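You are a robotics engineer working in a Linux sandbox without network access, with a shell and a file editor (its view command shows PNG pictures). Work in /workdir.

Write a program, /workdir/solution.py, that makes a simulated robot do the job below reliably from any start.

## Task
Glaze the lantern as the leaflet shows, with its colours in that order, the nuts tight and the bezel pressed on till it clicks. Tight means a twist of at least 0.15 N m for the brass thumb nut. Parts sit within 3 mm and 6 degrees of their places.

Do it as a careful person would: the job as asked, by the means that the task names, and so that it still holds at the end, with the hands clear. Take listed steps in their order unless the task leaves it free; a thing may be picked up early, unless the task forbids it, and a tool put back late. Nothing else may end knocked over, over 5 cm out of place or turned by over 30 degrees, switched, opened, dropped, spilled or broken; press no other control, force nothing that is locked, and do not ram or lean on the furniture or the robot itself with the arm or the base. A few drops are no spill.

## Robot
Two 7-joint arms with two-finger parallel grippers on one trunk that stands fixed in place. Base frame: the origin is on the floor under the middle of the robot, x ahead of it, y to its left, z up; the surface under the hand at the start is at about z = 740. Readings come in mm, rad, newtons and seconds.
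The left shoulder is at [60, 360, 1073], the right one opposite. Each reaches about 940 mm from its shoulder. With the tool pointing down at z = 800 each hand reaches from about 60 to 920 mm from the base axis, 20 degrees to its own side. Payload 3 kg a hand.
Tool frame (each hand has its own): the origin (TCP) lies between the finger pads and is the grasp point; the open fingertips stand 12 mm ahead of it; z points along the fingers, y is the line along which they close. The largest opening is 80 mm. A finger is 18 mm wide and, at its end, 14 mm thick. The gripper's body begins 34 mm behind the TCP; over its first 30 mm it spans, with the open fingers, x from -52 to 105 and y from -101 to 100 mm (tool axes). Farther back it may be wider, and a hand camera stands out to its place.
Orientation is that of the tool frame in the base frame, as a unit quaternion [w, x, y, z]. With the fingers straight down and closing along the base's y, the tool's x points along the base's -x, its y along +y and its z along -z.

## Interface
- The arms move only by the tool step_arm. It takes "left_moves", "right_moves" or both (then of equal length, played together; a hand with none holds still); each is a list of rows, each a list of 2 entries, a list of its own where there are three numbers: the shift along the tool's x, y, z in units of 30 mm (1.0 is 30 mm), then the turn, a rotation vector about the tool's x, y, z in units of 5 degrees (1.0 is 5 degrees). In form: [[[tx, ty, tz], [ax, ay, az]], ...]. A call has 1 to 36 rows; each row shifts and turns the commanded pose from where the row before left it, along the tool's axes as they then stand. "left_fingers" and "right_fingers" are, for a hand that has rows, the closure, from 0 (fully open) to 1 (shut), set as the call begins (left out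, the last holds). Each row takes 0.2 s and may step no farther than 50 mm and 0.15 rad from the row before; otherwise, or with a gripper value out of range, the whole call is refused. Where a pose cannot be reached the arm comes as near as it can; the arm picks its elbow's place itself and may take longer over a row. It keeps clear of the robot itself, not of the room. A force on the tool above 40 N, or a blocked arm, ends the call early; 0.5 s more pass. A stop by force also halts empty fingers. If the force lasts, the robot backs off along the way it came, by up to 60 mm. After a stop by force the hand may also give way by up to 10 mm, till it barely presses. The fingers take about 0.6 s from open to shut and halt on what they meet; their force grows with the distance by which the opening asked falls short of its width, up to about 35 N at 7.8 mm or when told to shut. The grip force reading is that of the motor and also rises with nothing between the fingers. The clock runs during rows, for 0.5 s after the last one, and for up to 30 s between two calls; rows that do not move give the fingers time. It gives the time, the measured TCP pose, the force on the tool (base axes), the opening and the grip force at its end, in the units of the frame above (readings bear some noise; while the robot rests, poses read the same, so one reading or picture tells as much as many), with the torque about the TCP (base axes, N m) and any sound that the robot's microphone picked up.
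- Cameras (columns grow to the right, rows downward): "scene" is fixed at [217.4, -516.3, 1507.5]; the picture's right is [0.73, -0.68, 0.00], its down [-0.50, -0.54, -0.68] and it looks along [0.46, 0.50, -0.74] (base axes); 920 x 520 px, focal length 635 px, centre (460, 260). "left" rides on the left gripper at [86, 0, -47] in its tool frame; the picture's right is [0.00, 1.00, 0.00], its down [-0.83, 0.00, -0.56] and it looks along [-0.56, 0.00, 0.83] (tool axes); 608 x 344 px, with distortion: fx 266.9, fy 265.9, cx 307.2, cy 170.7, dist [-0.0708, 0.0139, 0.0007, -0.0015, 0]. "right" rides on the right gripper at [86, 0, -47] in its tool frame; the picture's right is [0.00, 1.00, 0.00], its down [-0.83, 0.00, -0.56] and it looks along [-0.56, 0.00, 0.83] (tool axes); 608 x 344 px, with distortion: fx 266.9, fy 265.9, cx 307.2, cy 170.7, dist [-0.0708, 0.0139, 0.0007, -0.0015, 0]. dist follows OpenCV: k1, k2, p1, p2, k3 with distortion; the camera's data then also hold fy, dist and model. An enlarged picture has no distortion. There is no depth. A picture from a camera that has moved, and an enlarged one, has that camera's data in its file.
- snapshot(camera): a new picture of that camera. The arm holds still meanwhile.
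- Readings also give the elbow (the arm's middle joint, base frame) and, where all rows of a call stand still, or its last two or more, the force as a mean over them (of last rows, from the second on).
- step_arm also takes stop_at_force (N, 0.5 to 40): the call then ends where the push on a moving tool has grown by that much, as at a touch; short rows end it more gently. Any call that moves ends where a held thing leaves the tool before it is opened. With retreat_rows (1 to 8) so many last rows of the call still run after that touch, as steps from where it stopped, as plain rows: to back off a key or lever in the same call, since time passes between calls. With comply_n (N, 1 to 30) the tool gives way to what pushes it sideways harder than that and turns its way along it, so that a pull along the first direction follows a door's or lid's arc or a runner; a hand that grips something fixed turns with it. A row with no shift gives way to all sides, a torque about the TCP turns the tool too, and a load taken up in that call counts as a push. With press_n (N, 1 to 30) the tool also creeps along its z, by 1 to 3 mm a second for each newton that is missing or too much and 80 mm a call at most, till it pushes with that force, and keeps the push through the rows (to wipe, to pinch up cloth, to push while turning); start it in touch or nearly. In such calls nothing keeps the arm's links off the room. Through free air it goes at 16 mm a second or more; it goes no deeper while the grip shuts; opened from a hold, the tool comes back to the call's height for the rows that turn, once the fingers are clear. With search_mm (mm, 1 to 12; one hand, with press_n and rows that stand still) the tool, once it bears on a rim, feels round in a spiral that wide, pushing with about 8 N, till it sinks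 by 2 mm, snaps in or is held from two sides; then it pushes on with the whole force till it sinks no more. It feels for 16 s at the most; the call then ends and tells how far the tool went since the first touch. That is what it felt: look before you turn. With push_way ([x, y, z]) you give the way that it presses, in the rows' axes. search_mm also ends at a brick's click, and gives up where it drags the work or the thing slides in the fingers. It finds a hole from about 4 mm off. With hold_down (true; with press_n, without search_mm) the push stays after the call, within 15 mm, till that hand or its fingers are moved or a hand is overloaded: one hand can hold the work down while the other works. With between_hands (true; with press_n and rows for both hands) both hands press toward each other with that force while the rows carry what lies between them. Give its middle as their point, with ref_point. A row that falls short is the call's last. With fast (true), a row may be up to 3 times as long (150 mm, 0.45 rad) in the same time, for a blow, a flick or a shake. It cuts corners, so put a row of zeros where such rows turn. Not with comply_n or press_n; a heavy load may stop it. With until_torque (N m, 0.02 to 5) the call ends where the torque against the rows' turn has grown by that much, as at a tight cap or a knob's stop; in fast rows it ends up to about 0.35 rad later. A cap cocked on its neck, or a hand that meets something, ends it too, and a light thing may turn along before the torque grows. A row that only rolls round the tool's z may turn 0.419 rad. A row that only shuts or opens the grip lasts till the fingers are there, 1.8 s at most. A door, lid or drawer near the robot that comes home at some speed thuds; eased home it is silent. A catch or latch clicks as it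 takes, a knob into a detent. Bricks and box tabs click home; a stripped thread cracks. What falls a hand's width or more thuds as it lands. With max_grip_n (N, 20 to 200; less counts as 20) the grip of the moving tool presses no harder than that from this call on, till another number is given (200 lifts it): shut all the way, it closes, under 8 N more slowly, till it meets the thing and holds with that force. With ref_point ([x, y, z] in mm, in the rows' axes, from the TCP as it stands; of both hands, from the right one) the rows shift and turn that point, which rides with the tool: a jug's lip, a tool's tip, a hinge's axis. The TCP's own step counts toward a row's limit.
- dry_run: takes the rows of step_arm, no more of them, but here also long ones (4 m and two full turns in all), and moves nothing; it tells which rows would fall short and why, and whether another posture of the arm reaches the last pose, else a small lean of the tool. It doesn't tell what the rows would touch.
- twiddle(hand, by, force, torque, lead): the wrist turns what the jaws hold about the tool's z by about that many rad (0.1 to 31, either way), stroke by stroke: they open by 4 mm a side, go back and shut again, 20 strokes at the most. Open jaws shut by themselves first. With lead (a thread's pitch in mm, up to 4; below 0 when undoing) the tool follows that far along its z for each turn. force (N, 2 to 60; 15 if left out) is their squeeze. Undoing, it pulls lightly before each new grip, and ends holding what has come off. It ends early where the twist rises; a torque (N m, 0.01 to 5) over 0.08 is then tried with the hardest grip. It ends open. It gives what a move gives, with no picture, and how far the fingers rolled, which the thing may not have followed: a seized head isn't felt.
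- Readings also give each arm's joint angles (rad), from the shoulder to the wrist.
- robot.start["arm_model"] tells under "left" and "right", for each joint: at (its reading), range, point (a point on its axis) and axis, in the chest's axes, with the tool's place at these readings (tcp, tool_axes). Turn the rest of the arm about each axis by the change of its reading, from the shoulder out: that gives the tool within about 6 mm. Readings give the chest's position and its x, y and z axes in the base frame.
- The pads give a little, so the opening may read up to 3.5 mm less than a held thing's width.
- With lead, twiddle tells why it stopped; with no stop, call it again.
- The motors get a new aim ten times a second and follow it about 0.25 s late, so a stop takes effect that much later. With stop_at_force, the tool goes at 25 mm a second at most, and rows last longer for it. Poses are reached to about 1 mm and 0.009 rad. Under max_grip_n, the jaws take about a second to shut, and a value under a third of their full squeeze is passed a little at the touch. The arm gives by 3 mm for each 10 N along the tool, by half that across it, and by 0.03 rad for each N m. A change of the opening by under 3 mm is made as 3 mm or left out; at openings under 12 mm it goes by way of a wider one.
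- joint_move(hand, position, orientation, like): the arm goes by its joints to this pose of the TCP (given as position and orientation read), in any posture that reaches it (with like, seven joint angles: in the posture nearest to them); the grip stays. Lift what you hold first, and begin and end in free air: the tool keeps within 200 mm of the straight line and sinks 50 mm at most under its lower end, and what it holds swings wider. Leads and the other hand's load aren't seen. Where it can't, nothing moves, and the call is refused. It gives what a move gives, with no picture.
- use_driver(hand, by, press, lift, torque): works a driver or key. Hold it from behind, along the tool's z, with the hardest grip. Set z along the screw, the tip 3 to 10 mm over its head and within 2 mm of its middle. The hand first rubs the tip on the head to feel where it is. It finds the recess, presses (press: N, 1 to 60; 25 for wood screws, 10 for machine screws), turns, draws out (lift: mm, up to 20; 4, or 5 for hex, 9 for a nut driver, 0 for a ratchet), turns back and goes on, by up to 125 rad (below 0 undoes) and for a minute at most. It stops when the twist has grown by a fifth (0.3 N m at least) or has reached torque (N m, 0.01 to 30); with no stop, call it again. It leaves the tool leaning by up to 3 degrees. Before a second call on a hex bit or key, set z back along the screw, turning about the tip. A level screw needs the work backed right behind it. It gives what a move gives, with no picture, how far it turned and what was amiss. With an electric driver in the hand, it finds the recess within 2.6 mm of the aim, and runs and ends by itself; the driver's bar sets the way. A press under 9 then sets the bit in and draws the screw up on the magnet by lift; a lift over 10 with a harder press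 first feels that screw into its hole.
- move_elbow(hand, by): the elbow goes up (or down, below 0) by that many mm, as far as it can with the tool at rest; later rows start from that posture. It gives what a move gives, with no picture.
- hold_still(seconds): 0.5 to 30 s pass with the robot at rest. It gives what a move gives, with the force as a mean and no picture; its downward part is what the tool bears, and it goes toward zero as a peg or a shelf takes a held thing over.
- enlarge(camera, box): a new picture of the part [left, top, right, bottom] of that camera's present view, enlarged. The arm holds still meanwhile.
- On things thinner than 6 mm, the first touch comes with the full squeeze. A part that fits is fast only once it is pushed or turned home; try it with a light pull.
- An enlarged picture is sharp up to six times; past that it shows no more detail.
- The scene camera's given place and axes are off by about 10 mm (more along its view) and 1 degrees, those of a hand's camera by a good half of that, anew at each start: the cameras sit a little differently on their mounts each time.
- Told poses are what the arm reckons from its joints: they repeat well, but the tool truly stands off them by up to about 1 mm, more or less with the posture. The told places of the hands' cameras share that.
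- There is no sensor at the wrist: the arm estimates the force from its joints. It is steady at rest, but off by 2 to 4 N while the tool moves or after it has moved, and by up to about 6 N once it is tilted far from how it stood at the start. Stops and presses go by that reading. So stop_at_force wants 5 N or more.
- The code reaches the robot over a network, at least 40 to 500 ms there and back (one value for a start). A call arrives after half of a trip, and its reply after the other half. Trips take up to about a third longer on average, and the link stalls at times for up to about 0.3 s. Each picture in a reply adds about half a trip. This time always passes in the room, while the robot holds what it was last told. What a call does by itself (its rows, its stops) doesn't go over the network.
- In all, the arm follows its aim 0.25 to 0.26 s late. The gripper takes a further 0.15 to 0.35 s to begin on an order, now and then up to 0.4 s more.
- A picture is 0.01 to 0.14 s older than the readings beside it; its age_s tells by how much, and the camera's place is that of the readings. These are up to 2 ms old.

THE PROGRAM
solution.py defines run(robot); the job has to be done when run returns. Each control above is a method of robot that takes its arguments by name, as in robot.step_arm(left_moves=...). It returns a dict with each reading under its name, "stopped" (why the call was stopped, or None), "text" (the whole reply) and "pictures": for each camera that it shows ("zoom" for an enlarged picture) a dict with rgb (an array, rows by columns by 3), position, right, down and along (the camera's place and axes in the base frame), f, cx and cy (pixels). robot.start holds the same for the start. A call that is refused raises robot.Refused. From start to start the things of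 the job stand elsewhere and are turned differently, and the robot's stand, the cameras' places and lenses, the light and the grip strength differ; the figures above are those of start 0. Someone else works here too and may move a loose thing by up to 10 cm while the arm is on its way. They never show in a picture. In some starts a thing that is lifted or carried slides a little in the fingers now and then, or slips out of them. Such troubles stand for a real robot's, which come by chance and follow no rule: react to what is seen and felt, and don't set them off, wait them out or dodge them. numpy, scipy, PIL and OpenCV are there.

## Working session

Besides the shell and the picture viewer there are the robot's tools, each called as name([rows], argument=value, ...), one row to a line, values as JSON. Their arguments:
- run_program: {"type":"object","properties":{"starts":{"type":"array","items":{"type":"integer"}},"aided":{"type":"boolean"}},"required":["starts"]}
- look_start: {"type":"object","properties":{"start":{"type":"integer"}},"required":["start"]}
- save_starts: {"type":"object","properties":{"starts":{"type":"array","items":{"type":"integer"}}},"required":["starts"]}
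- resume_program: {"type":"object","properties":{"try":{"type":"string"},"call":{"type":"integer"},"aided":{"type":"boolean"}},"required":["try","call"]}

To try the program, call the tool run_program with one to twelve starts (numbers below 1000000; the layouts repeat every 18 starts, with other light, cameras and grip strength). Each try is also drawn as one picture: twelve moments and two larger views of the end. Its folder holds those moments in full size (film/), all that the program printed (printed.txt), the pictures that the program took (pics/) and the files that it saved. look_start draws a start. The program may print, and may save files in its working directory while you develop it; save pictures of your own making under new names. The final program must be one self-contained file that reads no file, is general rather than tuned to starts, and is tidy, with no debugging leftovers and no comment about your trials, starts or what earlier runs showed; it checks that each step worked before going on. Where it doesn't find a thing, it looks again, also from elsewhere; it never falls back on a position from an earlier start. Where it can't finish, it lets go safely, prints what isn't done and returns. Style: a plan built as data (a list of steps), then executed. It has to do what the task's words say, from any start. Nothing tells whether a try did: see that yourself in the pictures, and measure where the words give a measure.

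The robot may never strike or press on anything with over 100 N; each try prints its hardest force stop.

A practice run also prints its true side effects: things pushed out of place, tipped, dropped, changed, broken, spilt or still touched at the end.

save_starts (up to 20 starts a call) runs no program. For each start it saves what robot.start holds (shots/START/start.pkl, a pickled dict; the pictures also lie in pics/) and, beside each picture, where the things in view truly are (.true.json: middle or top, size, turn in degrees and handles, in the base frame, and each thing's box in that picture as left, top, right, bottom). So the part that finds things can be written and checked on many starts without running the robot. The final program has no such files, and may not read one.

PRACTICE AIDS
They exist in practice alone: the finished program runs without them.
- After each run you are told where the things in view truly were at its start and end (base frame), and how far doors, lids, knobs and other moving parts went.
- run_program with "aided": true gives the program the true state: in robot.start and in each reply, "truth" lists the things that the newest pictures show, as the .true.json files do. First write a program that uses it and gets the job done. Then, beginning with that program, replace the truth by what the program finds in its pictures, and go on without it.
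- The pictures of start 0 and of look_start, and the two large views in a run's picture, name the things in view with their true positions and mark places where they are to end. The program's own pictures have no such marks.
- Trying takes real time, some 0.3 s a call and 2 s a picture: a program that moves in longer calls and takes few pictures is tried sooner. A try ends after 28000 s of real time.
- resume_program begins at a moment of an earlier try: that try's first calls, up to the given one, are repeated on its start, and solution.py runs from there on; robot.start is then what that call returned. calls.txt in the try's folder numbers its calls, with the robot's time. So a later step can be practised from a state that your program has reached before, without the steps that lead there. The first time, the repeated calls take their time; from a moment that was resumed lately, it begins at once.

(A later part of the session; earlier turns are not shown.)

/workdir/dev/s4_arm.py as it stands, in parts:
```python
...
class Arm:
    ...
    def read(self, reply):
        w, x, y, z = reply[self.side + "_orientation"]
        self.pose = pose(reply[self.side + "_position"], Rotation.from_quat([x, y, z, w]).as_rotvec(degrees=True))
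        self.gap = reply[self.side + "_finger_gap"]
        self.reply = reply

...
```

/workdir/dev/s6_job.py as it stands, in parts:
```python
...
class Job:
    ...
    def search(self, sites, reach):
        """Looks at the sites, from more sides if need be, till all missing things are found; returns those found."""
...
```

```bash
cd /workdir; cat dev/st3.py | head -40; cat > dev/st6.py <<'EOF'
import re, glob, sys, collections
# tries per insertion, by kind
T = collections.defaultdict(list)
for run in sorted(sum((glob.glob(f'runs/{r}_start*') for r in sys.argv[1:]), [])):
    for blk in re.split(r'\n(?= *\d+ == )', open(run + '/log.txt').read())[1:]:
        m = re.match(r' *\d+ == (\d+) (?:\w+ (?=pane))?(\w+)', blk); body = blk.split(' hover ', 1)
        if len(body) < 2: 
            print(run[5:], blk.split('\n')[0][5:50], re.findall(r'LOST.*|LOOK', blk)); continue
        n = len(re.findall(r'\.F', body[1])) - (m[2] == 'bezel'); T[m[2]].append(n)
        d = [float(x) for x in re.search(r' d \[(.*?)\]', body[1])[1].split()]; sup = float(re.search(r'sup (\S+)', body[1])[1])
        if m[2] != 'nut' and (n > 1 or 'FAIL' in blk or 'LOST' in blk or abs(d[2]) > 3 or sup < .3): print(run[5:], blk.split('\n')[0][8:60], 'tries', n, 'sup', sup, d, re.search(r'true-est.*|\n', body[1])[0].strip(), *re.findall(r'LOST.*|CONFIRM FAIL', blk))
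for k in T: print(k, sorted(collections.Counter(T[k]).items()))
EOF
python3 dev/st6.py 024
```

```text
import re,glob,sys,numpy as np
# per plate: tangential error before / after the first hover fit (relative to the frame's own error), tries, end heights
def vec(s): return np.array(s.split(),float)
rows=[]
for f in sorted(sum((glob.glob(f'/workdir/runs/{r}_start*/log.txt') for r in sys.argv[1:]),[])):
    txt=open(f).read(); st=int(re.search(r'start(\d+)',f)[1]); out=''
    for blk in txt.split(' == ')[1:]:
        h=blk.split('\n')[0]
        if 'pane' not in h and 'frieze' not in h: continue
        a=float(re.search(r'(pane|frieze) (\S+)',h)[2]); t=np.array([-np.sin(np.radians(a)),np.cos(np.radians(a)),0]); r=np.array([t[1],-t[0],0])
        hov=re.findall(r'hover v\d+ sup (\S+) d \[([^]]*)\] base d \[([^]]*)\] at \[([^]]*)\] true-est \[([^]]*)\]',blk)
        F=re.findall(r'\.F . \d+ (\S+) \[[^]]*\] y\S+ e \[([^]]*)\]',blk)[1:]
        if not hov: continue
        s,d,bd,at,te=hov[0]; d,at,te=vec(d),vec(at),vec(te)
        Ft=np.array([770,round(at[1]/50)*50,760.]) if st%18!=13 else np.array([786.,-69.6,760])
        rel=te-(Ft-at[:3]); rows.append(('frieze' in h,a,rel@t,rel@r,rel[2],d[1],len(F),' w3 ' in h))
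        out+=f' | {"f" if "frieze" in h else "p"}{a%360:.0f}{"" if " w3 " in h else "E"} t{rel@t:+.1f} r{rel@r:+.1f} z{rel[2]:+.1f} '+','.join(f'{vec(e)[2]:.0f}' for ok,e in F)
    print(st,out)
R=np.array(rows,float)
for k in (0,1):
    X=R[R[:,0]==k]; print('frieze' if k else 'pane',len(X),'rms t r z',np.sqrt((X[:,2:5]**2).mean(0)).round(2),'mean',X[:,2:5].mean(0).round(2),'tries',np.bincount(X[:,6].astype(int)))
    for a in sorted(set(X[:,1])):
        Y=X[X[:,1]==a]; print('  ',a,len(Y),'mean',Y[:,2:5].mean(0).round(2),'sd',Y[:,2:5].std(0).round(2),'tries',Y[:,6].mean().round(1))
024_start180 == 0 candle -0 left cost 12 w36 tilt 30 drop  ['LOST the candle is not in the fingers']
024_start180 == 1 chimney -0 left cost 6 w51 tilt 20 drop  ['LOST the chimney is not in the fingers']
024_start180 9 frieze 60 right cost 5 w3 tilt -10 drop 0.0 stroke tries 1 sup 0.72 [-0.9, -2.1, 3.1, 0.6, -1.1, -0.1] true-est [0.8 1.6 1.2]
024_start180 11 frieze 120 right cost 1 w3 tilt 0 drop 0.0 stroke tries 1 sup 0.55 [-0.3, -3.1, 3.8, -0.3, -0.7, -0.4] true-est [0.4 0.2 0.2]
024_start180 12 frieze -120 right cost 2 w3 tilt 0 drop 0.0 strok tries 1 sup 0.47 [-1.7, -1.0, 3.2, -0.5, -0.2, 0.7] true-est [-0.2 1.7 1.2]
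024_start180 13 frieze 180 right cost 1 w3 tilt 0 drop 0.0 stroke tries 1 sup 0.51 [0.1, -3.2, 3.4, -0.1, -0.8, -0.2] true-est [0.4 0.1 0.1]
024_start180 == 14 roof -0 right cost 0 w51 tilt 0 drop 0. ['LOST the roof is not in the fingers']
024_start180 == 16 nut -0 left cost 24 w22 tilt 0 drop 0.0 ['LOST the nut is not in the fingers']
024_start182 == 1 chimney -0 left cost 9 w51 tilt 35 drop  ['LOST the chimney is not in the fingers']
024_start182 4 blue pane -60 right cost 1 w3 tilt 0 drop 0.0 stro tries 1 sup 0.68 [-0.4, 0.1, -5.0, 0.0, -0.5, -0.1] true-est [1.2 -0.1 -0.3]
024_start182 8 frieze -0 right cost 8 w3 tilt 25 drop 0.0 stroke  tries 1 sup 0.6 [-1.1, 1.5, 3.2, 0.5, -0.3, -0.7] true-est [1.0 0.6 0.0]
024_start182 9 frieze 60 right cost 3 w3 tilt -5 drop 0.0 stroke  tries 1 sup 0.69 [-0.4, -3.2, 3.5, -1.0, -1.1, -0.1] true-est [-0.2 1.3 -0.7] tilt 1
024_start182 10 frieze -60 right cost 1 w3 tilt 0 drop 0.0 stroke tries 1 sup 0.7 [-0.1, -2.2, 3.7, 0.2, -0.7, -0.4] true-est [1.1 -0.3 -0.4]
024_start182 11 frieze 120 right cost 1 w3 tilt 0 drop 0.0 stroke tries 1 sup 0.63 [-0.7, -2.7, 3.6, -0.0, -0.6, -0.3] true-est [0.3 -0.3 0.0]
024_start182 12 frieze -120 right cost 2 w3 tilt 0 drop 0.0 strok tries 1 sup 0.78 [-0.5, 0.7, 3.8, 0.0, 0.1, -0.4] true-est [0.3 -0.4 -0.7]
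024_start185 1 chimney -0 right cost 16 w51 tilt 40 drop 0.0 stro tries 2 sup 0.45 [-0.2, 0.5, -0.4, -0.3, 0.1, 0.1] true-est [2.0 1.9 -0.9] tilt 1
024_start185 8 frieze -0 right cost 4 w3 tilt 10 drop 0.0 stroke  tries 1 sup 0.55 [-2.0, -4.6, 4.8, 1.3, 0.1, 1.1] true-est [2.1 2.0 -1.4]
024_start185 9 frieze 60 right cost 2 w3 tilt 0 drop 0.0 stroke 0 tries 1 sup 0.7 [-2.0, -3.4, 4.4, -0.1, -0.0, 0.0] true-est [1.1 1.8 -0.7]
024_start185 10 frieze -60 right cost 1 w3 tilt 0 drop 0.0 stroke tries 1 sup 0.73 [-1.1, -2.1, 6.3, 0.5, 0.1, -0.6] true-est [1.8 0.3 -3.4]
024_start185 11 frieze 120 right cost 1 w3 tilt 0 drop 0.0 stroke tries 1 sup 0.69 [-0.9, -4.4, 4.6, 0.6, 0.3, -0.1] true-est [1.9 0.6 -0.7]
024_start185 12 frieze -120 right cost 2 w3 tilt 0 drop 0.0 strok tries 1 sup 0.7 [-0.5, -1.1, 5.5, 0.8, -0.9, 0.0] true-est [0.7 -0.5 -2.3]
024_start185 13 frieze 180 right cost 1 w3 tilt 0 drop 0.0 stroke tries 1 sup 0.56 [-1.5, 0.3, 4.4, 0.4, 0.1, -0.0] true-est [1.4 2.0 -0.9]
024_start185 == 15 nut -0 right cost 27 w22 tilt 10 drop 0 ['LOST the nut is not where it was']
024_start188 == 1 chimney -0 right cost 9 w51 tilt 35 drop ['LOST the chimney is not where it was']
024_start188 8 frieze -0 right cost 1 w3 tilt 0 drop 0.0 stroke 0 tries 6 sup 0.5 [-2.2, -2.8, 3.7, 0.5, 0.7, 0.9] true-est [2.1 0.5 -1.0]
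024_start188 9 frieze 60 right cost 2 w3 tilt 0 drop 0.0 stroke 0 tries 1 sup 0.68 [-0.2, -4.3, 4.7, -0.0, 0.2, -0.3] true-est [0.3 -0.3 -0.7]
024_start188 10 frieze -60 right cost 1 w3 tilt 0 drop 0.0 stroke tries 1 sup 0.62 [-0.8, -4.3, 4.5, 0.2, 0.4, -0.0] true-est [0.9 -0.9 -1.2]
024_start188 11 frieze 120 right cost 1 w3 tilt 0 drop 0.0 stroke tries 1 sup 0.54 [-1.7, -1.7, 4.2, -0.1, 0.6, -0.1] true-est [0.7 -0.8 -0.4]
024_start188 12 frieze -120 right cost 2 w3 tilt 0 drop 0.0 strok tries 1 sup 0.77 [-1.6, -4.0, -3.4, 0.9, 0.1, 0.4] true-est [0.0 -1.0 -1.1] tilt 1
024_start188 13 frieze 180 right cost 1 w3 tilt 0 drop 0.0 stroke tries 1 sup 0.58 [-1.4, 0.1, 4.1, 0.3, -0.2, 0.1] true-est [0.9 -0.2 -0.2]
024_start188 == 14 roof -0 right cost 0 w51 tilt 0 drop 0. ['LOST the roof is not in the fingers']
024_start191 5 orange pane -0 right cost 48 w3 tilt 30 drop 14.7  tries 1 sup 0.61 [-0.9, -0.8, -5.0, -0.8, -0.2, 0.8] true-est [1.6 0.8 0.2] tilt 1
024_start191 8 frieze -0 right cost 18 w3 tilt 35 drop 0.0 stroke tries 1 sup 0.68 [-0.5, 0.3, 3.2, 0.2, -0.7, -0.7] true-est [0.2 -0.1 -0.4]
024_start191 9 frieze 60 left cost 4 w3 tilt 15 drop 0.0 stroke 0 tries 1 sup 0.69 [1.4, 5.8, 4.4, -0.0, -0.4, 0.1] true-est [-0.5 2.3 -1.1]
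024_start191 10 frieze -60 right cost 2 w3 tilt 5 drop 0.0 stroke tries 1 sup 0.78 [-0.8, -3.5, 4.4, 0.2, -0.6, -0.2] true-est [0.5 -0.4 -0.1] tilt 1
024_start191 11 frieze 120 right cost 1 w3 tilt 0 drop 0.0 stroke tries 1 sup 0.67 [-0.1, -4.2, 4.0, -0.2, -0.7, -0.5] true-est [0.5 -0.6 -1.0]
024_start191 12 frieze -120 right cost 2 w3 tilt 0 drop 0.0 strok tries 1 sup 0.7 [-0.6, -1.3, -9.2, 5.0, -0.6, 0.3] true-est [-0.2 1.2 -1.7] tilt 7
024_start191 13 frieze 180 right cost 1 w3 tilt 0 drop 0.0 stroke tries 1 sup 0.72 [-0.4, -0.1, 4.8, -0.3, -0.3, -0.3] true-est [0.6 0.6 -0.3]
024_start193 3 green pane -120 right cost 18 w3 tilt 0 drop 0.0 s tries 9 sup 0.21 [-0.5, 1.3, -8.5, -0.9, 0.7, 0.2] true-est [-1.3 1.8 0.4] tilt 9
024_start196 8 frieze -0 right cost 2 w3 tilt 0 drop 0.0 stroke 0 tries 1 sup 0.7 [-2.0, -3.8, 4.0, -0.1, -0.2, 0.3] true-est [0.6 -0.1 -0.5]
024_start196 9 frieze 60 right cost 2 w3 tilt 0 drop 0.0 stroke 0 tries 1 sup 0.74 [-0.5, -2.9, 3.9, -0.2, -0.1, -0.0] true-est [-1.2 -0.5 -0.8]
024_start196 10 frieze -60 right cost 1 w3 tilt 0 drop 0.0 stroke tries 1 sup 0.7 [-0.9, -3.0, 5.0, -0.1, -0.2, 0.1] true-est [-0.2 -0.9 -0.9]
024_start196 11 frieze 120 right cost 1 w3 tilt 0 drop 0.0 stroke tries 1 sup 0.68 [-1.2, -1.1, 4.2, -0.5, -0.1, -0.2] true-est [-0.4 -0.4 -0.8]
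024_start196 12 frieze -120 right cost 2 w3 tilt 0 drop 0.0 strok tries 1 sup 0.86 [-0.5, -2.8, 5.2, 0.8, -0.1, 0.3] true-est [-1.5 -0.1 -2.1] tilt 1
024_start196 == 19 bezel -0 right cost 6 w59 tilt 20 drop  ['LOST the bezel is not in the fingers']
024_start196 == 19 bezel -0 right cost 6 w59 tilt 20 drop  ['LOST the bezel is not in the fingers']
024_start199 8 frieze -0 right cost 12 w3 tilt 30 drop 0.0 stroke tries 1 sup 0.56 [-2.2, -1.3, 4.3, 0.5, 0.1, 1.0] true-est [1.4 0.0 -0.3]
024_start199 9 frieze 60 right cost 5 w3 tilt -10 drop 0.0 stroke tries 1 sup 0.7 [-1.7, -0.6, 4.0, -0.5, -0.0, -0.2] true-est [0.1 1.2 -1.0]
024_start199 10 frieze -60 right cost 1 w3 tilt 0 drop 0.0 stroke tries 1 sup 0.62 [-0.4, -2.8, 3.5, 0.4, -0.0, -0.1] true-est [1.2 -1.0 -0.2]
024_start199 11 frieze 120 right cost 1 w3 tilt 0 drop 0.0 stroke tries 1 sup 0.64 [-0.8, -3.8, 3.6, 0.5, 0.1, 0.4] true-est [1.2 -0.9 -0.9] tilt 1
024_start199 12 frieze -120 right cost 2 w3 tilt 0 drop 0.0 strok tries 5 sup 0.76 [-2.1, -2.1, 3.2, -0.3, 0.4, 1.7] true-est [1.2 0.9 -0.1]
024_start199 13 frieze 180 right cost 1 w3 tilt 0 drop 0.0 stroke tries 1 sup 0.51 [-1.5, -3.0, 3.2, 0.4, 0.0, 0.1] true-est [1.4 0.1 -0.9]
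024_start201 2 orange pane 180 right cost 2 w3 tilt 5 drop 0.0 st tries 1 sup 0.55 [-1.1, 1.1, -4.6, -0.0, -0.4, 0.5] true-est [0.8 -1.0 -0.1]
024_start201 8 frieze -0 right cost 8 w3 tilt 25 drop 0.0 stroke  tries 1 sup 0.5 [-1.1, 0.1, 5.0, -0.3, -1.1, -0.3] true-est [1.6 0.3 0.3]
024_start201 9 frieze 60 right cost 3 w3 tilt -5 drop 0.0 stroke  tries 1 sup 0.67 [-0.2, -3.4, 3.7, 0.6, -1.1, -0.6] true-est [-0.2 -0.3 0.8]
024_start201 10 frieze -60 right cost 1 w3 tilt 0 drop 0.0 stroke tries 1 sup 0.59 [-0.8, -3.8, 3.7, -0.6, -0.9, -0.2] true-est [1.0 -0.8 -0.3]
024_start201 11 frieze 120 right cost 1 w3 tilt 0 drop 0.0 stroke tries 1 sup 0.57 [-1.6, -2.2, 4.3, -0.4, -0.8, -0.2] true-est [-0.1 -1.7 0.5]
024_start201 12 frieze -120 right cost 2 w3 tilt 0 drop 0.0 strok tries 1 sup 0.62 [-0.9, -5.5, 4.1, 0.2, -0.3, -0.2] true-est [0.1 -1.4 -0.7]
024_start201 13 frieze 180 right cost 1 w3 tilt 0 drop 0.0 stroke tries 1 sup 0.54 [-1.1, -0.3, 3.8, 0.0, -1.4, 0.1] true-est [1.3 -0.9 0.2]
024_start201 == 17 nut -0 right cost 24 w22 tilt 0 drop 0. ['LOST the nut is not in the fingers']
024_start201 == 17 nut -0 right cost 24 w22 tilt 0 drop 0. ['LOST the nut is not in the fingers']
024_start208 8 frieze -0 right cost 4 w3 tilt 10 drop 0.0 stroke  tries 1 sup 0.65 [-1.5, -0.8, 5.3, -1.4, -0.4, -0.1] true-est [1.5 0.1 -0.8]
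024_start208 9 frieze 60 right cost 2 w3 tilt 0 drop 0.0 stroke 0 tries 1 sup 0.75 [-1.4, 0.1, 5.1, -0.6, 0.0, -0.7] true-est [0.9 -0.1 -0.4]
024_start208 10 frieze -60 right cost 1 w3 tilt 0 drop 0.0 stroke tries 1 sup 0.65 [-1.0, -2.3, 4.2, -0.4, -0.6, -0.0] true-est [1.6 -0.2 -1.0]
024_start208 11 frieze 120 right cost 1 w3 tilt 0 drop 0.0 stroke tries 1 sup 0.66 [-0.9, -1.9, 5.0, -0.3, -0.2, -0.1] true-est [1.1 -0.1 -0.7]
024_start208 12 frieze -120 right cost 2 w3 tilt 0 drop 0.0 strok tries 1 sup 0.83 [0.1, -0.8, 5.7, 0.3, 0.2, -0.0] true-est [0.3 0.0 -1.5]
024_start208 13 frieze 180 right cost 1 w3 tilt 0 drop 0.0 stroke tries 1 sup 0.69 [-1.5, -1.5, 5.4, 0.5, -0.2, 0.3] true-est [1.7 -0.3 -0.2]
024_start210 8 frieze -0 right cost 18 w3 tilt 35 drop 0.0 stroke tries 1 sup 0.61 [0.5, -0.9, 3.2, 0.5, -0.0, 0.0] true-est [-0.1 0.1 -0.6]
024_start210 9 frieze 60 left cost 4 w3 tilt 15 drop 0.0 stroke 0 tries 1 sup 0.57 [1.0, 2.6, 3.8, 0.9, 0.1, 0.3] true-est [-1.1 1.2 -0.4]
024_start210 10 frieze -60 right cost 2 w3 tilt 5 drop 0.0 stroke tries 1 sup 0.7 [-0.0, -3.8, 4.6, 0.0, 0.4, -0.2] true-est [0.0 0.0 -0.5]
024_start210 11 frieze 120 right cost 1 w3 tilt 0 drop 0.0 stroke tries 1 sup 0.58 [-0.2, -0.1, 3.7, -0.2, -0.2, -0.2] true-est [0.8 -0.5 -0.1]
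024_start210 12 frieze -120 right cost 2 w3 tilt 0 drop 0.0 strok tries 1 sup 0.68 [0.6, -0.4, 3.7, -0.6, -0.3, 0.1] true-est [-0.6 -0.9 -0.8]
024_start210 13 frieze 180 right cost 1 w3 tilt 0 drop 0.0 stroke tries 1 sup 0.59 [0.2, -2.3, 3.9, -0.3, -0.0, -0.4] true-est [-0.4 -0.6 -0.7]
024_start215 9 frieze 60 left cost 4 w3 tilt 15 drop 0.0 stroke 0 tries 1 sup 0.58 [-1.3, -0.3, 5.5, 0.6, -0.1, 0.2] true-est [2.3 -1.6 -0.6]
024_start215 10 frieze -60 right cost 2 w3 tilt 5 drop 0.0 stroke tries 1 sup 0.61 [1.2, -0.4, 4.9, 0.4, -0.1, -0.0] true-est [-0.4 1.8 -0.7]
024_start215 11 frieze 120 right cost 1 w3 tilt 0 drop 0.0 stroke tries 1 sup 0.59 [1.7, -0.1, 3.4, -0.3, 0.2, 0.1] true-est [-0.8 1.1 0.3]
024_start215 13 frieze 180 right cost 1 w3 tilt 0 drop 0.0 stroke tries 1 sup 0.59 [1.0, -1.5, 5.3, -1.4, 0.3, -0.1] true-est [-0.8 0.1 -1.4]
024_start215 == 16 nut -0 left cost 24 w22 tilt 0 drop 0.0 ['LOST the nut is not in the fingers']
024_start215 19 bezel -0 left cost 4 w59 tilt 15 drop 0.0 stroke  tries 2 sup 0.31 [-1.0, -0.8, -1.6, -2.2, 0.4, -0.1] 
candle [(1, 12)]
chimney [(1, 11), (2, 1)]
pane [(1, 67), (9, 1)]
frieze [(1, 64), (5, 1), (6, 1)]
roof [(1, 11)]
nut [(1, 23), (2, 2), (3, 2), (4, 1), (6, 2), (8, 1), (9, 1)]
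roundel [(1, 10)]
bezel [(1, 9), (2, 1)]
```

```bash
cd /workdir; ls; ls dev; wc -l dev/s*_*.py; cat dev/build.sh; cat dev/s0_head.py dev/s1_geom.py
```

```text
dev
dev_bak_0300
dev_bak_0430
dev_bak_0540
pics
runs
shots
solution.py
start0
ba0.py
base.py
build.sh
cal009.pkl
core0.py
dbg.py
e1.py
e10.py
e11.py
e2.py
e3.py
e4.py
e5.py
e6.py
e7.py
e8.py
e9.py
ids.py
kin.py
layout.py
lg.sh
m1.py
m2.py
m9.py
meas.py
mont.py
nuts.py
off.py
old
ortho.py
p1.py
p2.py
p3.py
p4.py
p5.py
p6.py
s0_head.py
s1_geom.py
s2_kit.py
s3_see.py
s4_arm.py
s5_grasp.py
s6_job.py
st1.py
st2.py
st3.py
st4.py
st5.py
st6.py
sub.py
t1.py
t2.py
t3.py
t4.py
t5.py
t6.py
t7.py
t8.py
tq.py
trace.py
v1.py
v2.py
x1.py
x2.py
    5 dev/s0_head.py
  109 dev/s1_geom.py
  162 dev/s2_kit.py
  311 dev/s3_see.py
  198 dev/s4_arm.py
  178 dev/s5_grasp.py
  479 dev/s6_job.py
 1442 total
#!/bin/bash
# build.sh final | build.sh dev [STOP] [state.pkl]
cd /workdir; cat dev/s[0-9]_*.py > solution.py
if [ "$1" != final ]; then cat dev/trace.py >> solution.py; echo "STOP = ${2:-99}; SKIP = '$SKIP'.split()" >> solution.py
[ -n "$EXTRA" ] && cat $EXTRA >> solution.py
if [ -n "$3" ]; then python3 -c "
import pickle;b=open('$3','rb').read();print('STATE = pickle.loads(%r)'%b);import sys;print('resume at call',pickle.loads(b)['call'],file=sys.stderr)" >> solution.py; else echo "STATE = None" >> solution.py; fi; fi
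python3 -c "import solution" && wc -l solution.py
"""Glazes the lantern: candle, chimney, six panes, six friezes, roof, three nuts, roundel and bezel.

The hand cameras find the parts by fitting models to edges. For each step of PLAN a grasp is chosen that fits both
at the part and at its seat; the part is measured over its seat by both cameras, lowered by feel, and checked there.
"""
import itertools
from dataclasses import dataclass, field, replace

import cv2
import numpy as np
from scipy.ndimage import map_coordinates
from scipy.spatial import ConvexHull
from scipy.spatial.transform import Rotation


class Trouble(Exception):
    """A step could not be done."""


# ---------------------------------------------------------------- geometry
# A pose is a 4 x 4 matrix. Lengths are in mm, angles in degrees.

def pose(place=(0, 0, 0), turn=(0, 0, 0)):
    result = np.eye(4)
    result[:3, :3] = Rotation.from_rotvec(turn, degrees=True).as_matrix()
    result[:3, 3] = place
    return result


def spin(angle):
    return pose(turn=(0, 0, angle))


def shifted(frame, by):
    return pose(by) @ frame


def raised(frame, by):
    return shifted(frame, (0, 0, by))


def inverse(frame):
    return np.linalg.inv(frame)


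def carry(frame, points):
    return np.asarray(points) @ frame[:3, :3].T + frame[:3, 3]


def turn_of(frame):
    return Rotation.from_matrix(frame[:3, :3]).as_rotvec(degrees=True)


def heading(frame):
    """The turn about the vertical, read from the y axis."""
    return np.degrees(np.arctan2(-frame[0, 1], frame[1, 1]))


def slant(frame):
    """The angle between the z axis and the vertical."""
    return np.degrees(np.arccos(np.clip(frame[2, 2], -1, 1)))


def wrap(angle, period=360):
    return (angle + period / 2) % period - period / 2


def distance(a, b):
    return np.linalg.norm(a[:3, 3] - b[:3, 3])


def angle_between(a, b):
    return np.linalg.norm(turn_of(inverse(a) @ b))


def attitude(yaw, tilt=0, place=(0, 0, 0)):
    """A tool pose with the fingers down, then tilted toward the direction yaw."""
    return pose(place, (0, 0, yaw)) @ pose(turn=(0, 180 - tilt, 0))


def polar(radius, angle, z=0):
    return np.array([radius * np.cos(np.radians(angle)), radius * np.sin(np.radians(angle)), z])


def ring(radius, z, corners=36, first=0):
    return np.array([polar(radius, first + 360 * i / corners, z) for i in range(corners)])


def lathe(*profile, corners=36, first=0):
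    return np.vstack([ring(radius, z, corners, first) for radius, z in profile])


def block(xs, ys, zs):
    return np.array(list(itertools.product(xs, ys, zs)), float)


class Solid:
    """A convex body."""

    def __init__(self, corners):
        self.corners = corners
        self.planes = np.unique(ConvexHull(corners).equations.round(5), axis=0)

    def contains(self, point):
        return np.all(self.planes @ np.r_[point, 1] < 0)

    def crossing(self, origins, directions, margin=0):
        """How far rays run till they enter and leave the body; a ray that misses it enters at infinity."""
        speed = directions @ self.planes[:, :3].T
        speed = np.where(np.abs(speed) < 1e-9, 1e-9, speed)
        run = (margin - origins @ self.planes[:, :3].T - self.planes[:, 3]) / speed
        enter, leave = np.where(speed < 0, run, -np.inf).max(-1), np.where(speed > 0, run, np.inf).min(-1)
        return np.where(enter < leave, enter, np.inf), leave
```

```bash
cd /workdir; cat dev/s2_kit.py
```

```text
# ---------------------------------------------------------------- the kit
# Each thing has its origin in the middle of its underside, z up.

POST_RING, FACE_RING = 70.0, 60.6
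FLOOR, CUP_RIM, POST_TOP, STUD_TIP = 14.0, 23.0, 116.0, 126.5
PANE_TOP, ROOF_TOP = FLOOR + 70, POST_TOP + 3
NUT_PERCH, NUT_GRIP = 6, 6.5
STUDS, PLAIN_POSTS = (30, 150, 270), (90, 210, 330)

# A tint is a mix of red, green and blue in which a thing stands out from what lies behind it.
BRASS, RED, GREEN, BLUE = (.8, 0, -1.3), (1, -1, 0), (-.5, 1, -.5), (-.3, -.7, 1)
MINT, GLASS, WHITE, DARK = (-1.5, 1.5, 0), (-3, 3, 0), (-.2, 0, 1), (0, -1, 0)


@dataclass
class Hold:
    """One way to hold a thing so wide.

    The fingertips reach down to tip, or at least to highest, and then feel their way deeper by sink. They open by
    play on each side to take the thing and by release to let it go, at most drop over its seat. It may sway in them
    by some degrees. Yaws, shifts and tilts tell how the hand may stand to it.
    """
    width: float
    tip: float
    highest: float
    yaws: tuple = (0,)
    shifts: tuple = (0,)
    drop: float = 6
    play: float = 9
    release: float = 8
    sway: float = 3
    sink: float = 0
    tilts: range = range(-45, 50, 5)

    def fits(self, gap):
        return max(.8, self.width - 4) < gap < self.width + 2


@dataclass(eq=False)
class Kind:
    """Shape, look and holds of a thing.

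    Rims are edges within its outline, each with a tint of its own. Rests are the ways in which it may be found: so
    high over the board and so far tilted. Ends are the details that tell its top from its underside.
    """
    name: str
    bodies: list
    tint: tuple = DARK
    holds: list = ()
    rims: list = ()
    symmetry: int = 0
    rests: tuple = ((0, 0),)
    ends: object = None

    def __post_init__(self):
        self.solids = [Solid(corners) for corners in self.bodies]

    def middle(self):
        return (self.bodies[0].min(0) + self.bodies[0].max(0)) / 2

    def resting(self, place, yaw=0, tilt=0):
        """The pose with the middle over the place, upright (tilt 0), on its side (90) or upside down (180)."""
        turned = spin(yaw) @ pose(turn=(0, tilt, 0))
        x, y, _ = carry(turned, self.middle())
        return shifted(turned, np.subtract(place, (x, y, carry(turned, self.bodies[0])[:, 2].min())))


@dataclass(eq=False)
class Thing:
    """Home is the place on the board where the thing first stood."""
    kind: Kind
    pose: np.ndarray
    fitted: bool = False
    home: np.ndarray = None

    def corners(self):
        return carry(self.pose, np.vstack(self.kind.bodies))

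    def middle(self):
        return carry(self.pose, self.kind.middle())

    def tilt(self):
        return 90 * round(slant(self.pose) / 90)

    def flipped(self):
        """The pose with top and underside changed over."""
        return self.pose @ pose(2 * self.kind.middle(), (180, 0, 0))

    def contains(self, point):
        return any(solid.contains(carry(inverse(self.pose), point)) for solid in self.kind.solids)


def hexagon(*profile):
    return lathe(*profile, corners=6, first=30)


def plate(name, height, tint, came=0):
    """A pane or a frieze. The dark lead came on the lower edge of a frieze shows as a notch."""
    holds = [Hold(3, height - 14, height - 11, (90,), (0, -6, 6, -12, 12, -18, 18), 25),
             Hold(60, height - 9, height - 7, drop=62, play=6)]
    feet = [block((-1.5, 1.5), (22.4 * way, 30 * way), (0, came + 1)) for way in (-1, 1) if came]
    return Kind(name, [block((-1.5, 1.5), (-30, 30), (came, height)), *feet], tint, holds, symmetry=180)


def posts():
    for angle in STUDS + PLAIN_POSTS:
        foot = polar(POST_RING, angle)
        yield lathe((4.5, FLOOR), (4.5, POST_TOP), corners=12) + foot
        for side in (120, -120):
            groove = np.vstack([block((0, 10.4), (-3.4, 3.4), (FLOOR,)), block((0, 10.4), (-4.25, 4.25), (POST_TOP,))])
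            yield carry(pose(foot, (0, 0, angle + side)), groove)


def stud(angle):
    return lathe((3, POST_TOP), (3, STUD_TIP - 1), (2.1, STUD_TIP), corners=12) + polar(POST_RING, angle)


TOPPLES = ((0, 0), (0, 90))
STUD_SET = Kind("studs", [stud(angle) for angle in STUDS], BRASS)
HOLE_SET = Kind("holes", [], rims=[(ring(3.5, 3, 12) + polar(POST_RING, angle), DARK) for angle in STUDS])
FLAME = Kind("flame", [lathe((1.5, 77), (3.8, 80), (.8, 90), corners=12)], BRASS)
THREAD = Kind("thread", [], rims=[(ring(3.2, 0), DARK)])
BORES = Kind("bores", [], rims=[(ring(18.3, 19.3), DARK), (ring(25.7, 0), DARK)])

FRAME = Kind("frame", [hexagon((89.3, 0), (89.3, 7)), hexagon((84, 0), (84, FLOOR)), *posts(), *STUD_SET.bodies],
             BRASS, symmetry=120)
CANDLE = Kind("candle", [lathe((18, 0), (18, 74), (16.5, 75.5))], WHITE, [Hold(36, 60, 64)], rests=TOPPLES, ends=FLAME)
CHIMNEY = Kind("chimney", [lathe((25.5, 0), (25.5, 94.5))], GLASS, [Hold(51, 75, 83)], [(ring(25.5, 94.5), GLASS)],
               rests=TOPPLES)
ORANGE_PANE, GREEN_PANE = plate("orange pane", 70, RED), plate("green pane", 70, GREEN)
BLUE_PANE, FRIEZE = plate("blue pane", 70, BLUE), plate("frieze", 30, WHITE, 4)
ROOF = Kind("roof", [hexagon((87.4, 0), (87.4, 3)), hexagon((56, 3), (31, 21)), lathe((25.5, 20), (25.5, 38))], MINT,
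            [Hold(51, 25, 30, tuple(range(0, 120, 15)), drop=2)], HOLE_SET.rims, symmetry=120)
NUT = Kind("nut", [lathe((10, 0), (11, 1), (11, 13.5), (8.7, 16))], BRASS,
           [Hold(22, 2, 5, play=6, release=5.5, sway=.4, tilts=range(0, 30, 5))], rests=TOPPLES, ends=THREAD)
ROUNDEL = Kind("roundel", [lathe((22.5, 0), (22.5, 4.3))], RED, [Hold(45, -3, 5, drop=14, sink=3)],
               rests=((18, 0), (0, 0)))
BEZEL = Kind("bezel", [lathe((29.6, 0), (29.6, 19.3))], BRASS, [Hold(59, 5, 10, drop=0, play=8)], rests=TOPPLES,
             ends=BORES)
PLATES = ORANGE_PANE, GREEN_PANE, BLUE_PANE, FRIEZE
PARTS = {ROOF: 1, ORANGE_PANE: 2, GREEN_PANE: 2, BLUE_PANE: 2, CANDLE: 1, FRIEZE: 6, BEZEL: 1, ROUNDEL: 1, NUT: 3,
         CHIMNEY: 1}

# What the parts stand in or on.
HOLDER = Kind("holder", [block((-10, 10), (22 * way, 41 * way), (0, 14)) for way in (-1, 1)])
CORK = Kind("cork", [lathe((14, -18), (14, 0), corners=12)])
STANDS = dict.fromkeys(PLATES, HOLDER) | {ROUNDEL: CORK}

# The board, and the room behind it where the leaflet leans, in the axes of the frame as it first stands.
SURROUNDINGS = Kind("surroundings", [
    block((-900, 900), (-900, 900), (-300, 0)),
    np.vstack([block((126, 400), (-240, 240), (0,)), block((245, 400), (-240, 240), (255,))])])

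# The gripper, as far as it shows in pictures.
FINGER = Kind("finger", [
    block((-9, 9), (0, 14.5), (-5, 12.3)),
    np.vstack([block((-9, 9), (0, 14.5), (-5,)), block((-11, 11), (0, 26), (-22, -36))])])
HAND = Kind("hand", [
    np.vstack([block((-19, 19), (-101, 101), (-34,)), block((-32, 32), (-101, 101), (-110,))]),
    block((-52, -30), (-16, 16), (-81, -45)), block((19, 112), (-12, 12), (-83, -49))])
SHUT_PADS = Kind("pads", [], rims=[(block((9,), (-9.4, 9.4), (-6, 9.6)), DARK)])
```

```bash
cd /workdir; cat dev/s3_see.py
```

```text
# ---------------------------------------------------------------- seeing
# A thing is measured by laying the outline of its model on the edges in one or more pictures.

MARK_SPACING, MARK_ERROR = 4, .4
FAINT, CLEAR = 3, 10
RECOGNISED, SEEN = .62, .22
TILE = 44
MOUNT_SPREAD, SLACK_SPREAD = np.array([5, 5, 5, .7, .7, .7]), np.array([.5, .5, .5, .1, .1, .1])


@dataclass(eq=False)
class Offset:
    """How far a camera truly is from where it is told to be, in its own axes."""
    pose: np.ndarray = field(default_factory=pose)


def camera_pose(picture):
    axes = np.column_stack([picture[key] for key in ("right", "down", "along", "position")])
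    return np.vstack([axes, (0, 0, 0, 1)])


class View:
    """An undistorted picture from a hand. The mount is shared by all its pictures, the slack is this one's own."""

    def __init__(self, picture, mount, fingers):
        self.image = cv2.GaussianBlur(picture["rgb"].astype(np.float32), (0, 0), .8)
        self.size = np.array(self.image.shape[1::-1])
        self.told, self.mount, self.slack = camera_pose(picture), mount, Offset()
        self.focal, self.centre = picture["f"], np.array([picture["cx"], picture["cy"]]) - .5
        self.fingers, self.tinted = fingers, {}

    def camera(self):
        return self.told @ self.mount.pose @ self.slack.pose

    def pixels(self, local):
        return self.centre + self.focal * local[..., :2] / local[..., 2:]

    def rays(self, pixels):
        return np.c_[(pixels - self.centre) / self.focal, np.ones(len(pixels))] @ self.camera()[:3, :3].T

    def shows(self, pixels, border=4):
        return np.all((pixels > border) & (pixels < self.size - 1 - border), axis=-1)

    def scale(self, point):
        """Pixels per mm at this point."""
        return self.focal / max(carry(inverse(self.camera()), point)[2], 30)

    def shade(self, tint, pixels):
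        if tint not in self.tinted:
            self.tinted[tint] = self.image @ np.float32(tint)
        x, y = np.rint(np.clip(pixels, 0, self.size - 1)).astype(int).T
        return self.tinted[tint][y, x].T


@dataclass
class Marks:
    """Points on the edges of a thing: in its axes, in the picture, and the outward direction there."""
    points: np.ndarray
    pixels: np.ndarray
    normals: np.ndarray
    tints: np.ndarray
    weights: np.ndarray
    solids: np.ndarray

    def only(self, chosen):
        return Marks(*(values[chosen] for values in vars(self).values()))

    def __len__(self):
        return len(self.points)


def outline(view, thing, most=None):
    """Marks all round the solids and rims of the thing, as far as they lie within the picture."""
    into_view = inverse(view.camera()) @ thing.pose
    loops = [(corners, thing.kind.tint, index) for index, corners in enumerate(thing.kind.bodies)]
    parts = [[np.empty((0, *width))] for width in ((3,), (2,), (2,), (3,), (), ())]
    for corners, tint, index in (loops + [(corners, tint, -1) for corners, tint in thing.kind.rims])[:most]:
        local = carry(into_view, corners)
        if local[:, 2].min() < 15:
            continue
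        pixels = view.pixels(local)
        first = cv2.convexHull(pixels.astype(np.float32), returnPoints=False)[:, 0]
        second = np.roll(first, -1)
        sides = pixels[second] - pixels[first]
        lengths = np.hypot(*sides.T)
        ends = np.cumsum(lengths)
        along = np.arange(MARK_SPACING / 2, ends[-1], MARK_SPACING)
        side = np.searchsorted(ends, along)
        share = ((ends[side] - along) / lengths[side])[:, None]
        points = share * corners[first[side]] + (1 - share) * corners[second[side]]
        values = (points, view.pixels(carry(into_view, points)), sides[side, ::-1] * (1, -1) / lengths[side, None],
                  np.tile(tint, (len(side), 1)), np.bincount(side)[side] ** -.5, np.full(len(side), index))
        for part, value in zip(parts, values):
            part.append(value)
    marks = Marks(*map(np.concatenate, parts))
    return marks.only(view.shows(marks.pixels))


def visible(view, thing, scene):
    """The marks that nothing hides and that have something else than the thing itself behind them."""
    marks = outline(view, thing)
    camera, on_rim = view.camera(), marks.solids < 0
    depths = carry(inverse(camera) @ thing.pose, marks.points)[:, 2]
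    rays = view.rays(marks.pixels + np.where(on_rim, 0, 2.5)[:, None] * marks.normals)
    nearest, own = np.full(len(marks), np.inf), np.zeros(len(marks), bool)
    for other in {thing, *view.fingers, *(each for each in scene if each.kind is not SURROUNDINGS)}:
        back = inverse(other.pose)
        origin, directions = carry(back, camera[:3, 3]), rays @ back[:3, :3].T
        for index, solid in enumerate(other.kind.solids):
            enter, leave = solid.crossing(origin, directions, 1.5 * (other.kind is FINGER))
            nearer = (enter < nearest) & (leave > 0) & ~((other is thing) & (marks.solids == index))
            nearest, own = np.where(nearer, enter, nearest), np.where(nearer, other is thing, own)
    return marks.only((nearest > depths - 1.5) & (on_rim | ~own))


def best_shift(view, marks, tint, reach):
    """The shift in the picture, up to reach pixels, that lays the marks best on edges; and how well, up to 1."""
    marks = marks.only(np.linspace(0, len(marks) - 1, min(len(marks), 60)).astype(int))
    step = max(1.5, reach / 12)
    offsets = np.arange(-reach, reach + step / 2, step)
    shifts = np.stack(np.meshgrid(offsets, offsets), -1).reshape(-1, 2)
    inner, outer = (view.shade(tint, marks.pixels + shifts[:, None] + way * step * marks.normals) for way in (-1, 1))
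    scores = np.tanh((inner - outer) / (2 * CLEAR)).mean(1)
    best = np.argmax(scores - .03 * np.hypot(*shifts.T) / reach)
    return shifts[best], scores[best]


def edges(view, marks, span, shift=np.zeros(2)):
    """How many pixels outside each mark its edge lies, and how clear that edge is, from 0 to 1."""
    steps = np.arange(-np.ceil(span) - 1, np.ceil(span) + 1.1, .5)
    x, y = np.moveaxis((marks.pixels + shift)[:, None] + steps[:, None] * marks.normals[:, None], -1, 0)
    profile = sum(map_coordinates(view.image[..., i], [y, x], order=1, mode="nearest") * marks.tints[:, i, None]
                  for i in range(3))
    fall = profile[:, :-2] - profile[:, 2:]
    best = (fall * np.exp(-.5 * (steps[1:-1] / span) ** 2))[:, 1:-1].argmax(1) + 1
    before, peak, after = (fall[np.arange(len(marks)), best + i] for i in (-1, 0, 1))
    found = (peak > FAINT) & (peak >= before) & (peak >= after)
    out = steps[best + 1] + .25 * (after - before) / np.maximum(2 * peak - before - after, 1e-6)
    return found * (out + marks.normals @ shift), found * np.minimum(peak / CLEAR, 1)


def agreement(views, thing, scene, within):
    """How many of the thing's visible marks lie within so many mm of an edge, and how many there are."""
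    matched, shown = 0, 0
    for view in views:
        marks, span = visible(view, thing, scene), max(1.5, within * view.scale(thing.pose[:3, 3]))
        out, clear = edges(view, marks, span)
        matched, shown = matched + clear[np.abs(out) <= span].sum(), shown + len(marks)
    return matched, shown


def support(views, thing, scene, within=.8):
    """The share of the thing's visible outline that lies on edges."""
    matched, shown = agreement(views, thing, scene, within)
    return matched / max(shown, 12)


def contrast(view, thing, scene):
    """How well the thing stands out from what lies round it, up to 1."""
    marks, step = visible(view, thing, scene), max(2, 3 * view.scale(thing.pose[:3, 3]))
    marks = marks.only(marks.solids >= 0)
    outer, *inner = (view.shade(thing.kind.tint, marks.pixels + out * step * marks.normals)
                     for out in (1, -.5, -1, -1.5))
    return np.tanh((np.max(inner, 0) - outer) / (2 * CLEAR)).sum() / max(len(marks), 12)


def as_is(item, spread):
    """The belief that the item is where it is now, give or take three lengths and three angles."""
    return {item: (item.pose, np.maximum(spread, 1e-3))}


def equations(view, thing, scene, items, reach, span):
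    """For each mark: how it moves with the items, how far it has to move (mm), and its weight."""
    marks, scale = visible(view, thing, scene), view.scale(thing.pose[:3, 3])
    shift = best_shift(view, marks, thing.kind.tint, reach * scale)[0] if reach and len(marks) else np.zeros(2)
    out, clear = edges(view, marks, max(2.5, span * scale), shift)
    into_view = inverse(view.camera()) @ thing.pose
    local = carry(into_view, marks.points)
    across = np.c_[marks.normals, -(marks.normals * local[:, :2]).sum(1) / local[:, 2]]
    own = across @ into_view[:3, :3]
    slopes = np.zeros((len(marks), len(items), 6))
    for index, item in enumerate(items):
        if item is thing:
            slopes[:, index] = np.c_[own, np.radians(np.cross(marks.points, own))]
        elif item in (view.mount, view.slack):
            slopes[:, index] = -np.c_[across, np.radians(np.cross(local, across))]
    return slopes.reshape(len(marks), 6 * len(items)), out * local[:, 2] / view.focal, clear * marks.weights


def fit(sightings, beliefs, scene, reach=0, spans=(4, 3, 2, 1.2, 1)):
    """Moves the items of the beliefs till each (view, thing) agrees. Outlines may at first be off by reach mm."""
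    items = list(beliefs)
    firmness = np.concatenate([beliefs[item][1] for item in items]) ** -2.0
    for span in spans:
        slopes, misses, weights = map(np.concatenate, zip(*(equations(view, thing, scene, items, reach, span)
                                                            for view, thing in sightings)))
        strays = [inverse(beliefs[item][0]) @ item.pose for item in items]
        stray = np.concatenate([np.r_[off[:3, 3], turn_of(off)] for off in strays])
        left, reach = np.zeros(len(misses)), 0
        for _ in range(10):
            trust = weights / MARK_ERROR ** 2 / (1 + (3 * left / span) ** 2) ** 2
            step = np.linalg.solve(slopes.T @ (slopes * trust[:, None]) + np.diag(firmness),
                                   slopes.T @ (trust * misses) - firmness * stray)
            left = misses - slopes @ step
        for item, move in zip(items, step.reshape(-1, 6)):
            item.pose = item.pose @ pose(move[:3], move[3:])


def at_rest(thing, shift=10, turn=10, rise=.5):
    """The belief that the thing rests on a level surface about where it is now."""
    up = np.abs(thing.pose[2, :3]) > .7
    return as_is(thing, np.r_[np.where(up, rise, shift), up * turn * bool(thing.kind.symmetry or thing.tilt() == 90)])


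def guesses(view, kind, level, places, tilt=0):
    """Things of the kind that the view may show resting near the places, the likeliest first."""
    found, eye = [], view.camera()[:3, 3]
    patch = np.array(list(itertools.product(np.linspace(-1, 1, 25), repeat=2)))
    yaws = {0: [0], 120: range(0, 60, 6), 180: range(0, 180, 12)}[180 if tilt else kind.symmetry]
    for x, y in places:
        middle = carry(kind.resting((x, y, level), 0, tilt), kind.middle())
        pixel, reach = view.pixels(carry(inverse(view.camera()), middle)), .6 * TILE * view.scale(middle)
        around = patch * (reach + np.ptp(kind.bodies[0][:, 0]) / 2 * view.scale(middle))
        if not view.shows(pixel, -20) or np.ptp(view.shade(kind.tint, pixel + around)) < 2 * CLEAR:
            continue
        tries = []
        for yaw in yaws:
            thing = Thing(kind, kind.resting((x, y, level), yaw, tilt))
            marks = outline(view, thing, 1)
            if len(marks) < 10:
                break
            shift, score = best_shift(view, marks, kind.tint, reach)
            ray = view.rays(pixel + shift[None])[0]
            thing.pose = shifted(thing.pose, eye + ray * (middle[2] - eye[2]) / ray[2] - middle)
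            tries.append((score, thing))
        found += sorted(tries, key=lambda entry: -entry[0])[:1]
    return [thing for score, thing in sorted(found, key=lambda entry: -entry[0]) if score > .25]


def tiles(low, high):
    return list(itertools.product(*(np.arange(low[i], high[i], TILE) for i in (0, 1))))


def turn_to_match(views, thing, detail, scene):
    """Of the two ways in which a hexagon with three studs or holes can stand, takes the one that the views show."""
    others = [other for other in scene if other is not thing]
    thing.pose = max((thing.pose @ spin(turn) for turn in (0, 60)),
                     key=lambda way: support(views, Thing(detail, way), others, 1))
    thing.pose = thing.pose @ spin(wrap(heading(thing.pose), 120) - heading(thing.pose))


def find_lean(views, thing, scene):
    """Tells whether a disc lies level or leans on something, and how."""
    fit([(view, thing) for view in views], as_is(thing, (10, 10, 10, 25, 25, 0)), scene, spans=(6, 6, 5, 4, 3, 2))
    x, y, _ = thing.pose[:3, 2]
    lean = spin(np.degrees(np.arctan2(y, x))) @ pose(turn=(0, slant(thing.pose), 0))
    thing.pose = shifted(lean if slant(lean) > 10 else pose(), thing.pose[:3, 3])


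def apart(a, b):
    """Whether two things can both stand where they are."""
    ends = [np.sort(np.abs(np.vstack(thing.kind.bodies)).max(0)[:2]) for thing in (a, b)]
    return np.hypot(*(a.middle() - b.middle())[:2]) > .8 * sum(max(narrow, .6 * wide) for narrow, wide in ends)


def recognise(views, leads, count, scene):
    """Up to so many things that two views agree on and that the scene does not hold yet. Leads are lists of guesses."""
    known = [thing for thing in scene if thing.kind in PARTS or thing.kind is FRAME]
    rated = []
    for lead in leads:
        fresh = []
        for thing in lead:
            if len(fresh) < count + 3 and all(apart(thing, other) for other in known + fresh):
                fresh.append(thing)
        for thing in fresh:
            fit([(view, thing) for view in views], at_rest(thing), scene, spans=(5, 4, 3, 2))
            if thing.kind is ROUNDEL:
                find_lean(views, thing, scene)
            shown, share = sorted(contrast(view, thing, scene) for view in views)[-2], support(views, thing, scene)
            if shown > RECOGNISED and share > SEEN and not any(other.contains(thing.middle()) for other in scene):
                rated.append((shown + share, thing))
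    found = []
    for _, thing in sorted(rated, key=lambda entry: -entry[0]):
        if len(found) < count and all(apart(thing, other) for other in known + found):
            found.append(thing)
    return found


def find_posture(views, thing, scene):
    """Tells from close views whether a round thing stands or lies, which way it points, and which end is which."""
    kind, others = thing.kind, [other for other in scene if other is not thing]
    place, tries = (*thing.middle()[:2], thing.corners()[:, 2].min()), []
    for yaw, tilt in [(0, 0)] + [(yaw, 90) for yaw in range(0, 180, 20)]:
        thing.pose, beliefs = kind.resting(place, yaw, tilt), {}
        for view in views:
            view.slack.pose = pose()
            beliefs |= as_is(view.slack, SLACK_SPREAD)
        fit([(view, thing) for view in views], beliefs | at_rest(thing, 5, 15), others, 8, (3, 2, 1.2, 1))
        tries.append((support(views, thing, others, .5), thing.pose, [view.slack.pose for view in views]))
    _, thing.pose, slacks = max(tries, key=lambda entry: entry[0])
    for view, slack in zip(views, slacks):
        view.slack.pose = slack

    def likelihood(way):
        if kind.ends is None:
            return -np.linalg.norm(way[:3, 3] - thing.home)
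        matched, shown = agreement(views, Thing(kind.ends, way), others + [Thing(kind, way)], 1)
        return matched - .4 * shown

    thing.pose = max((thing.pose, thing.flipped()), key=likelihood)
```

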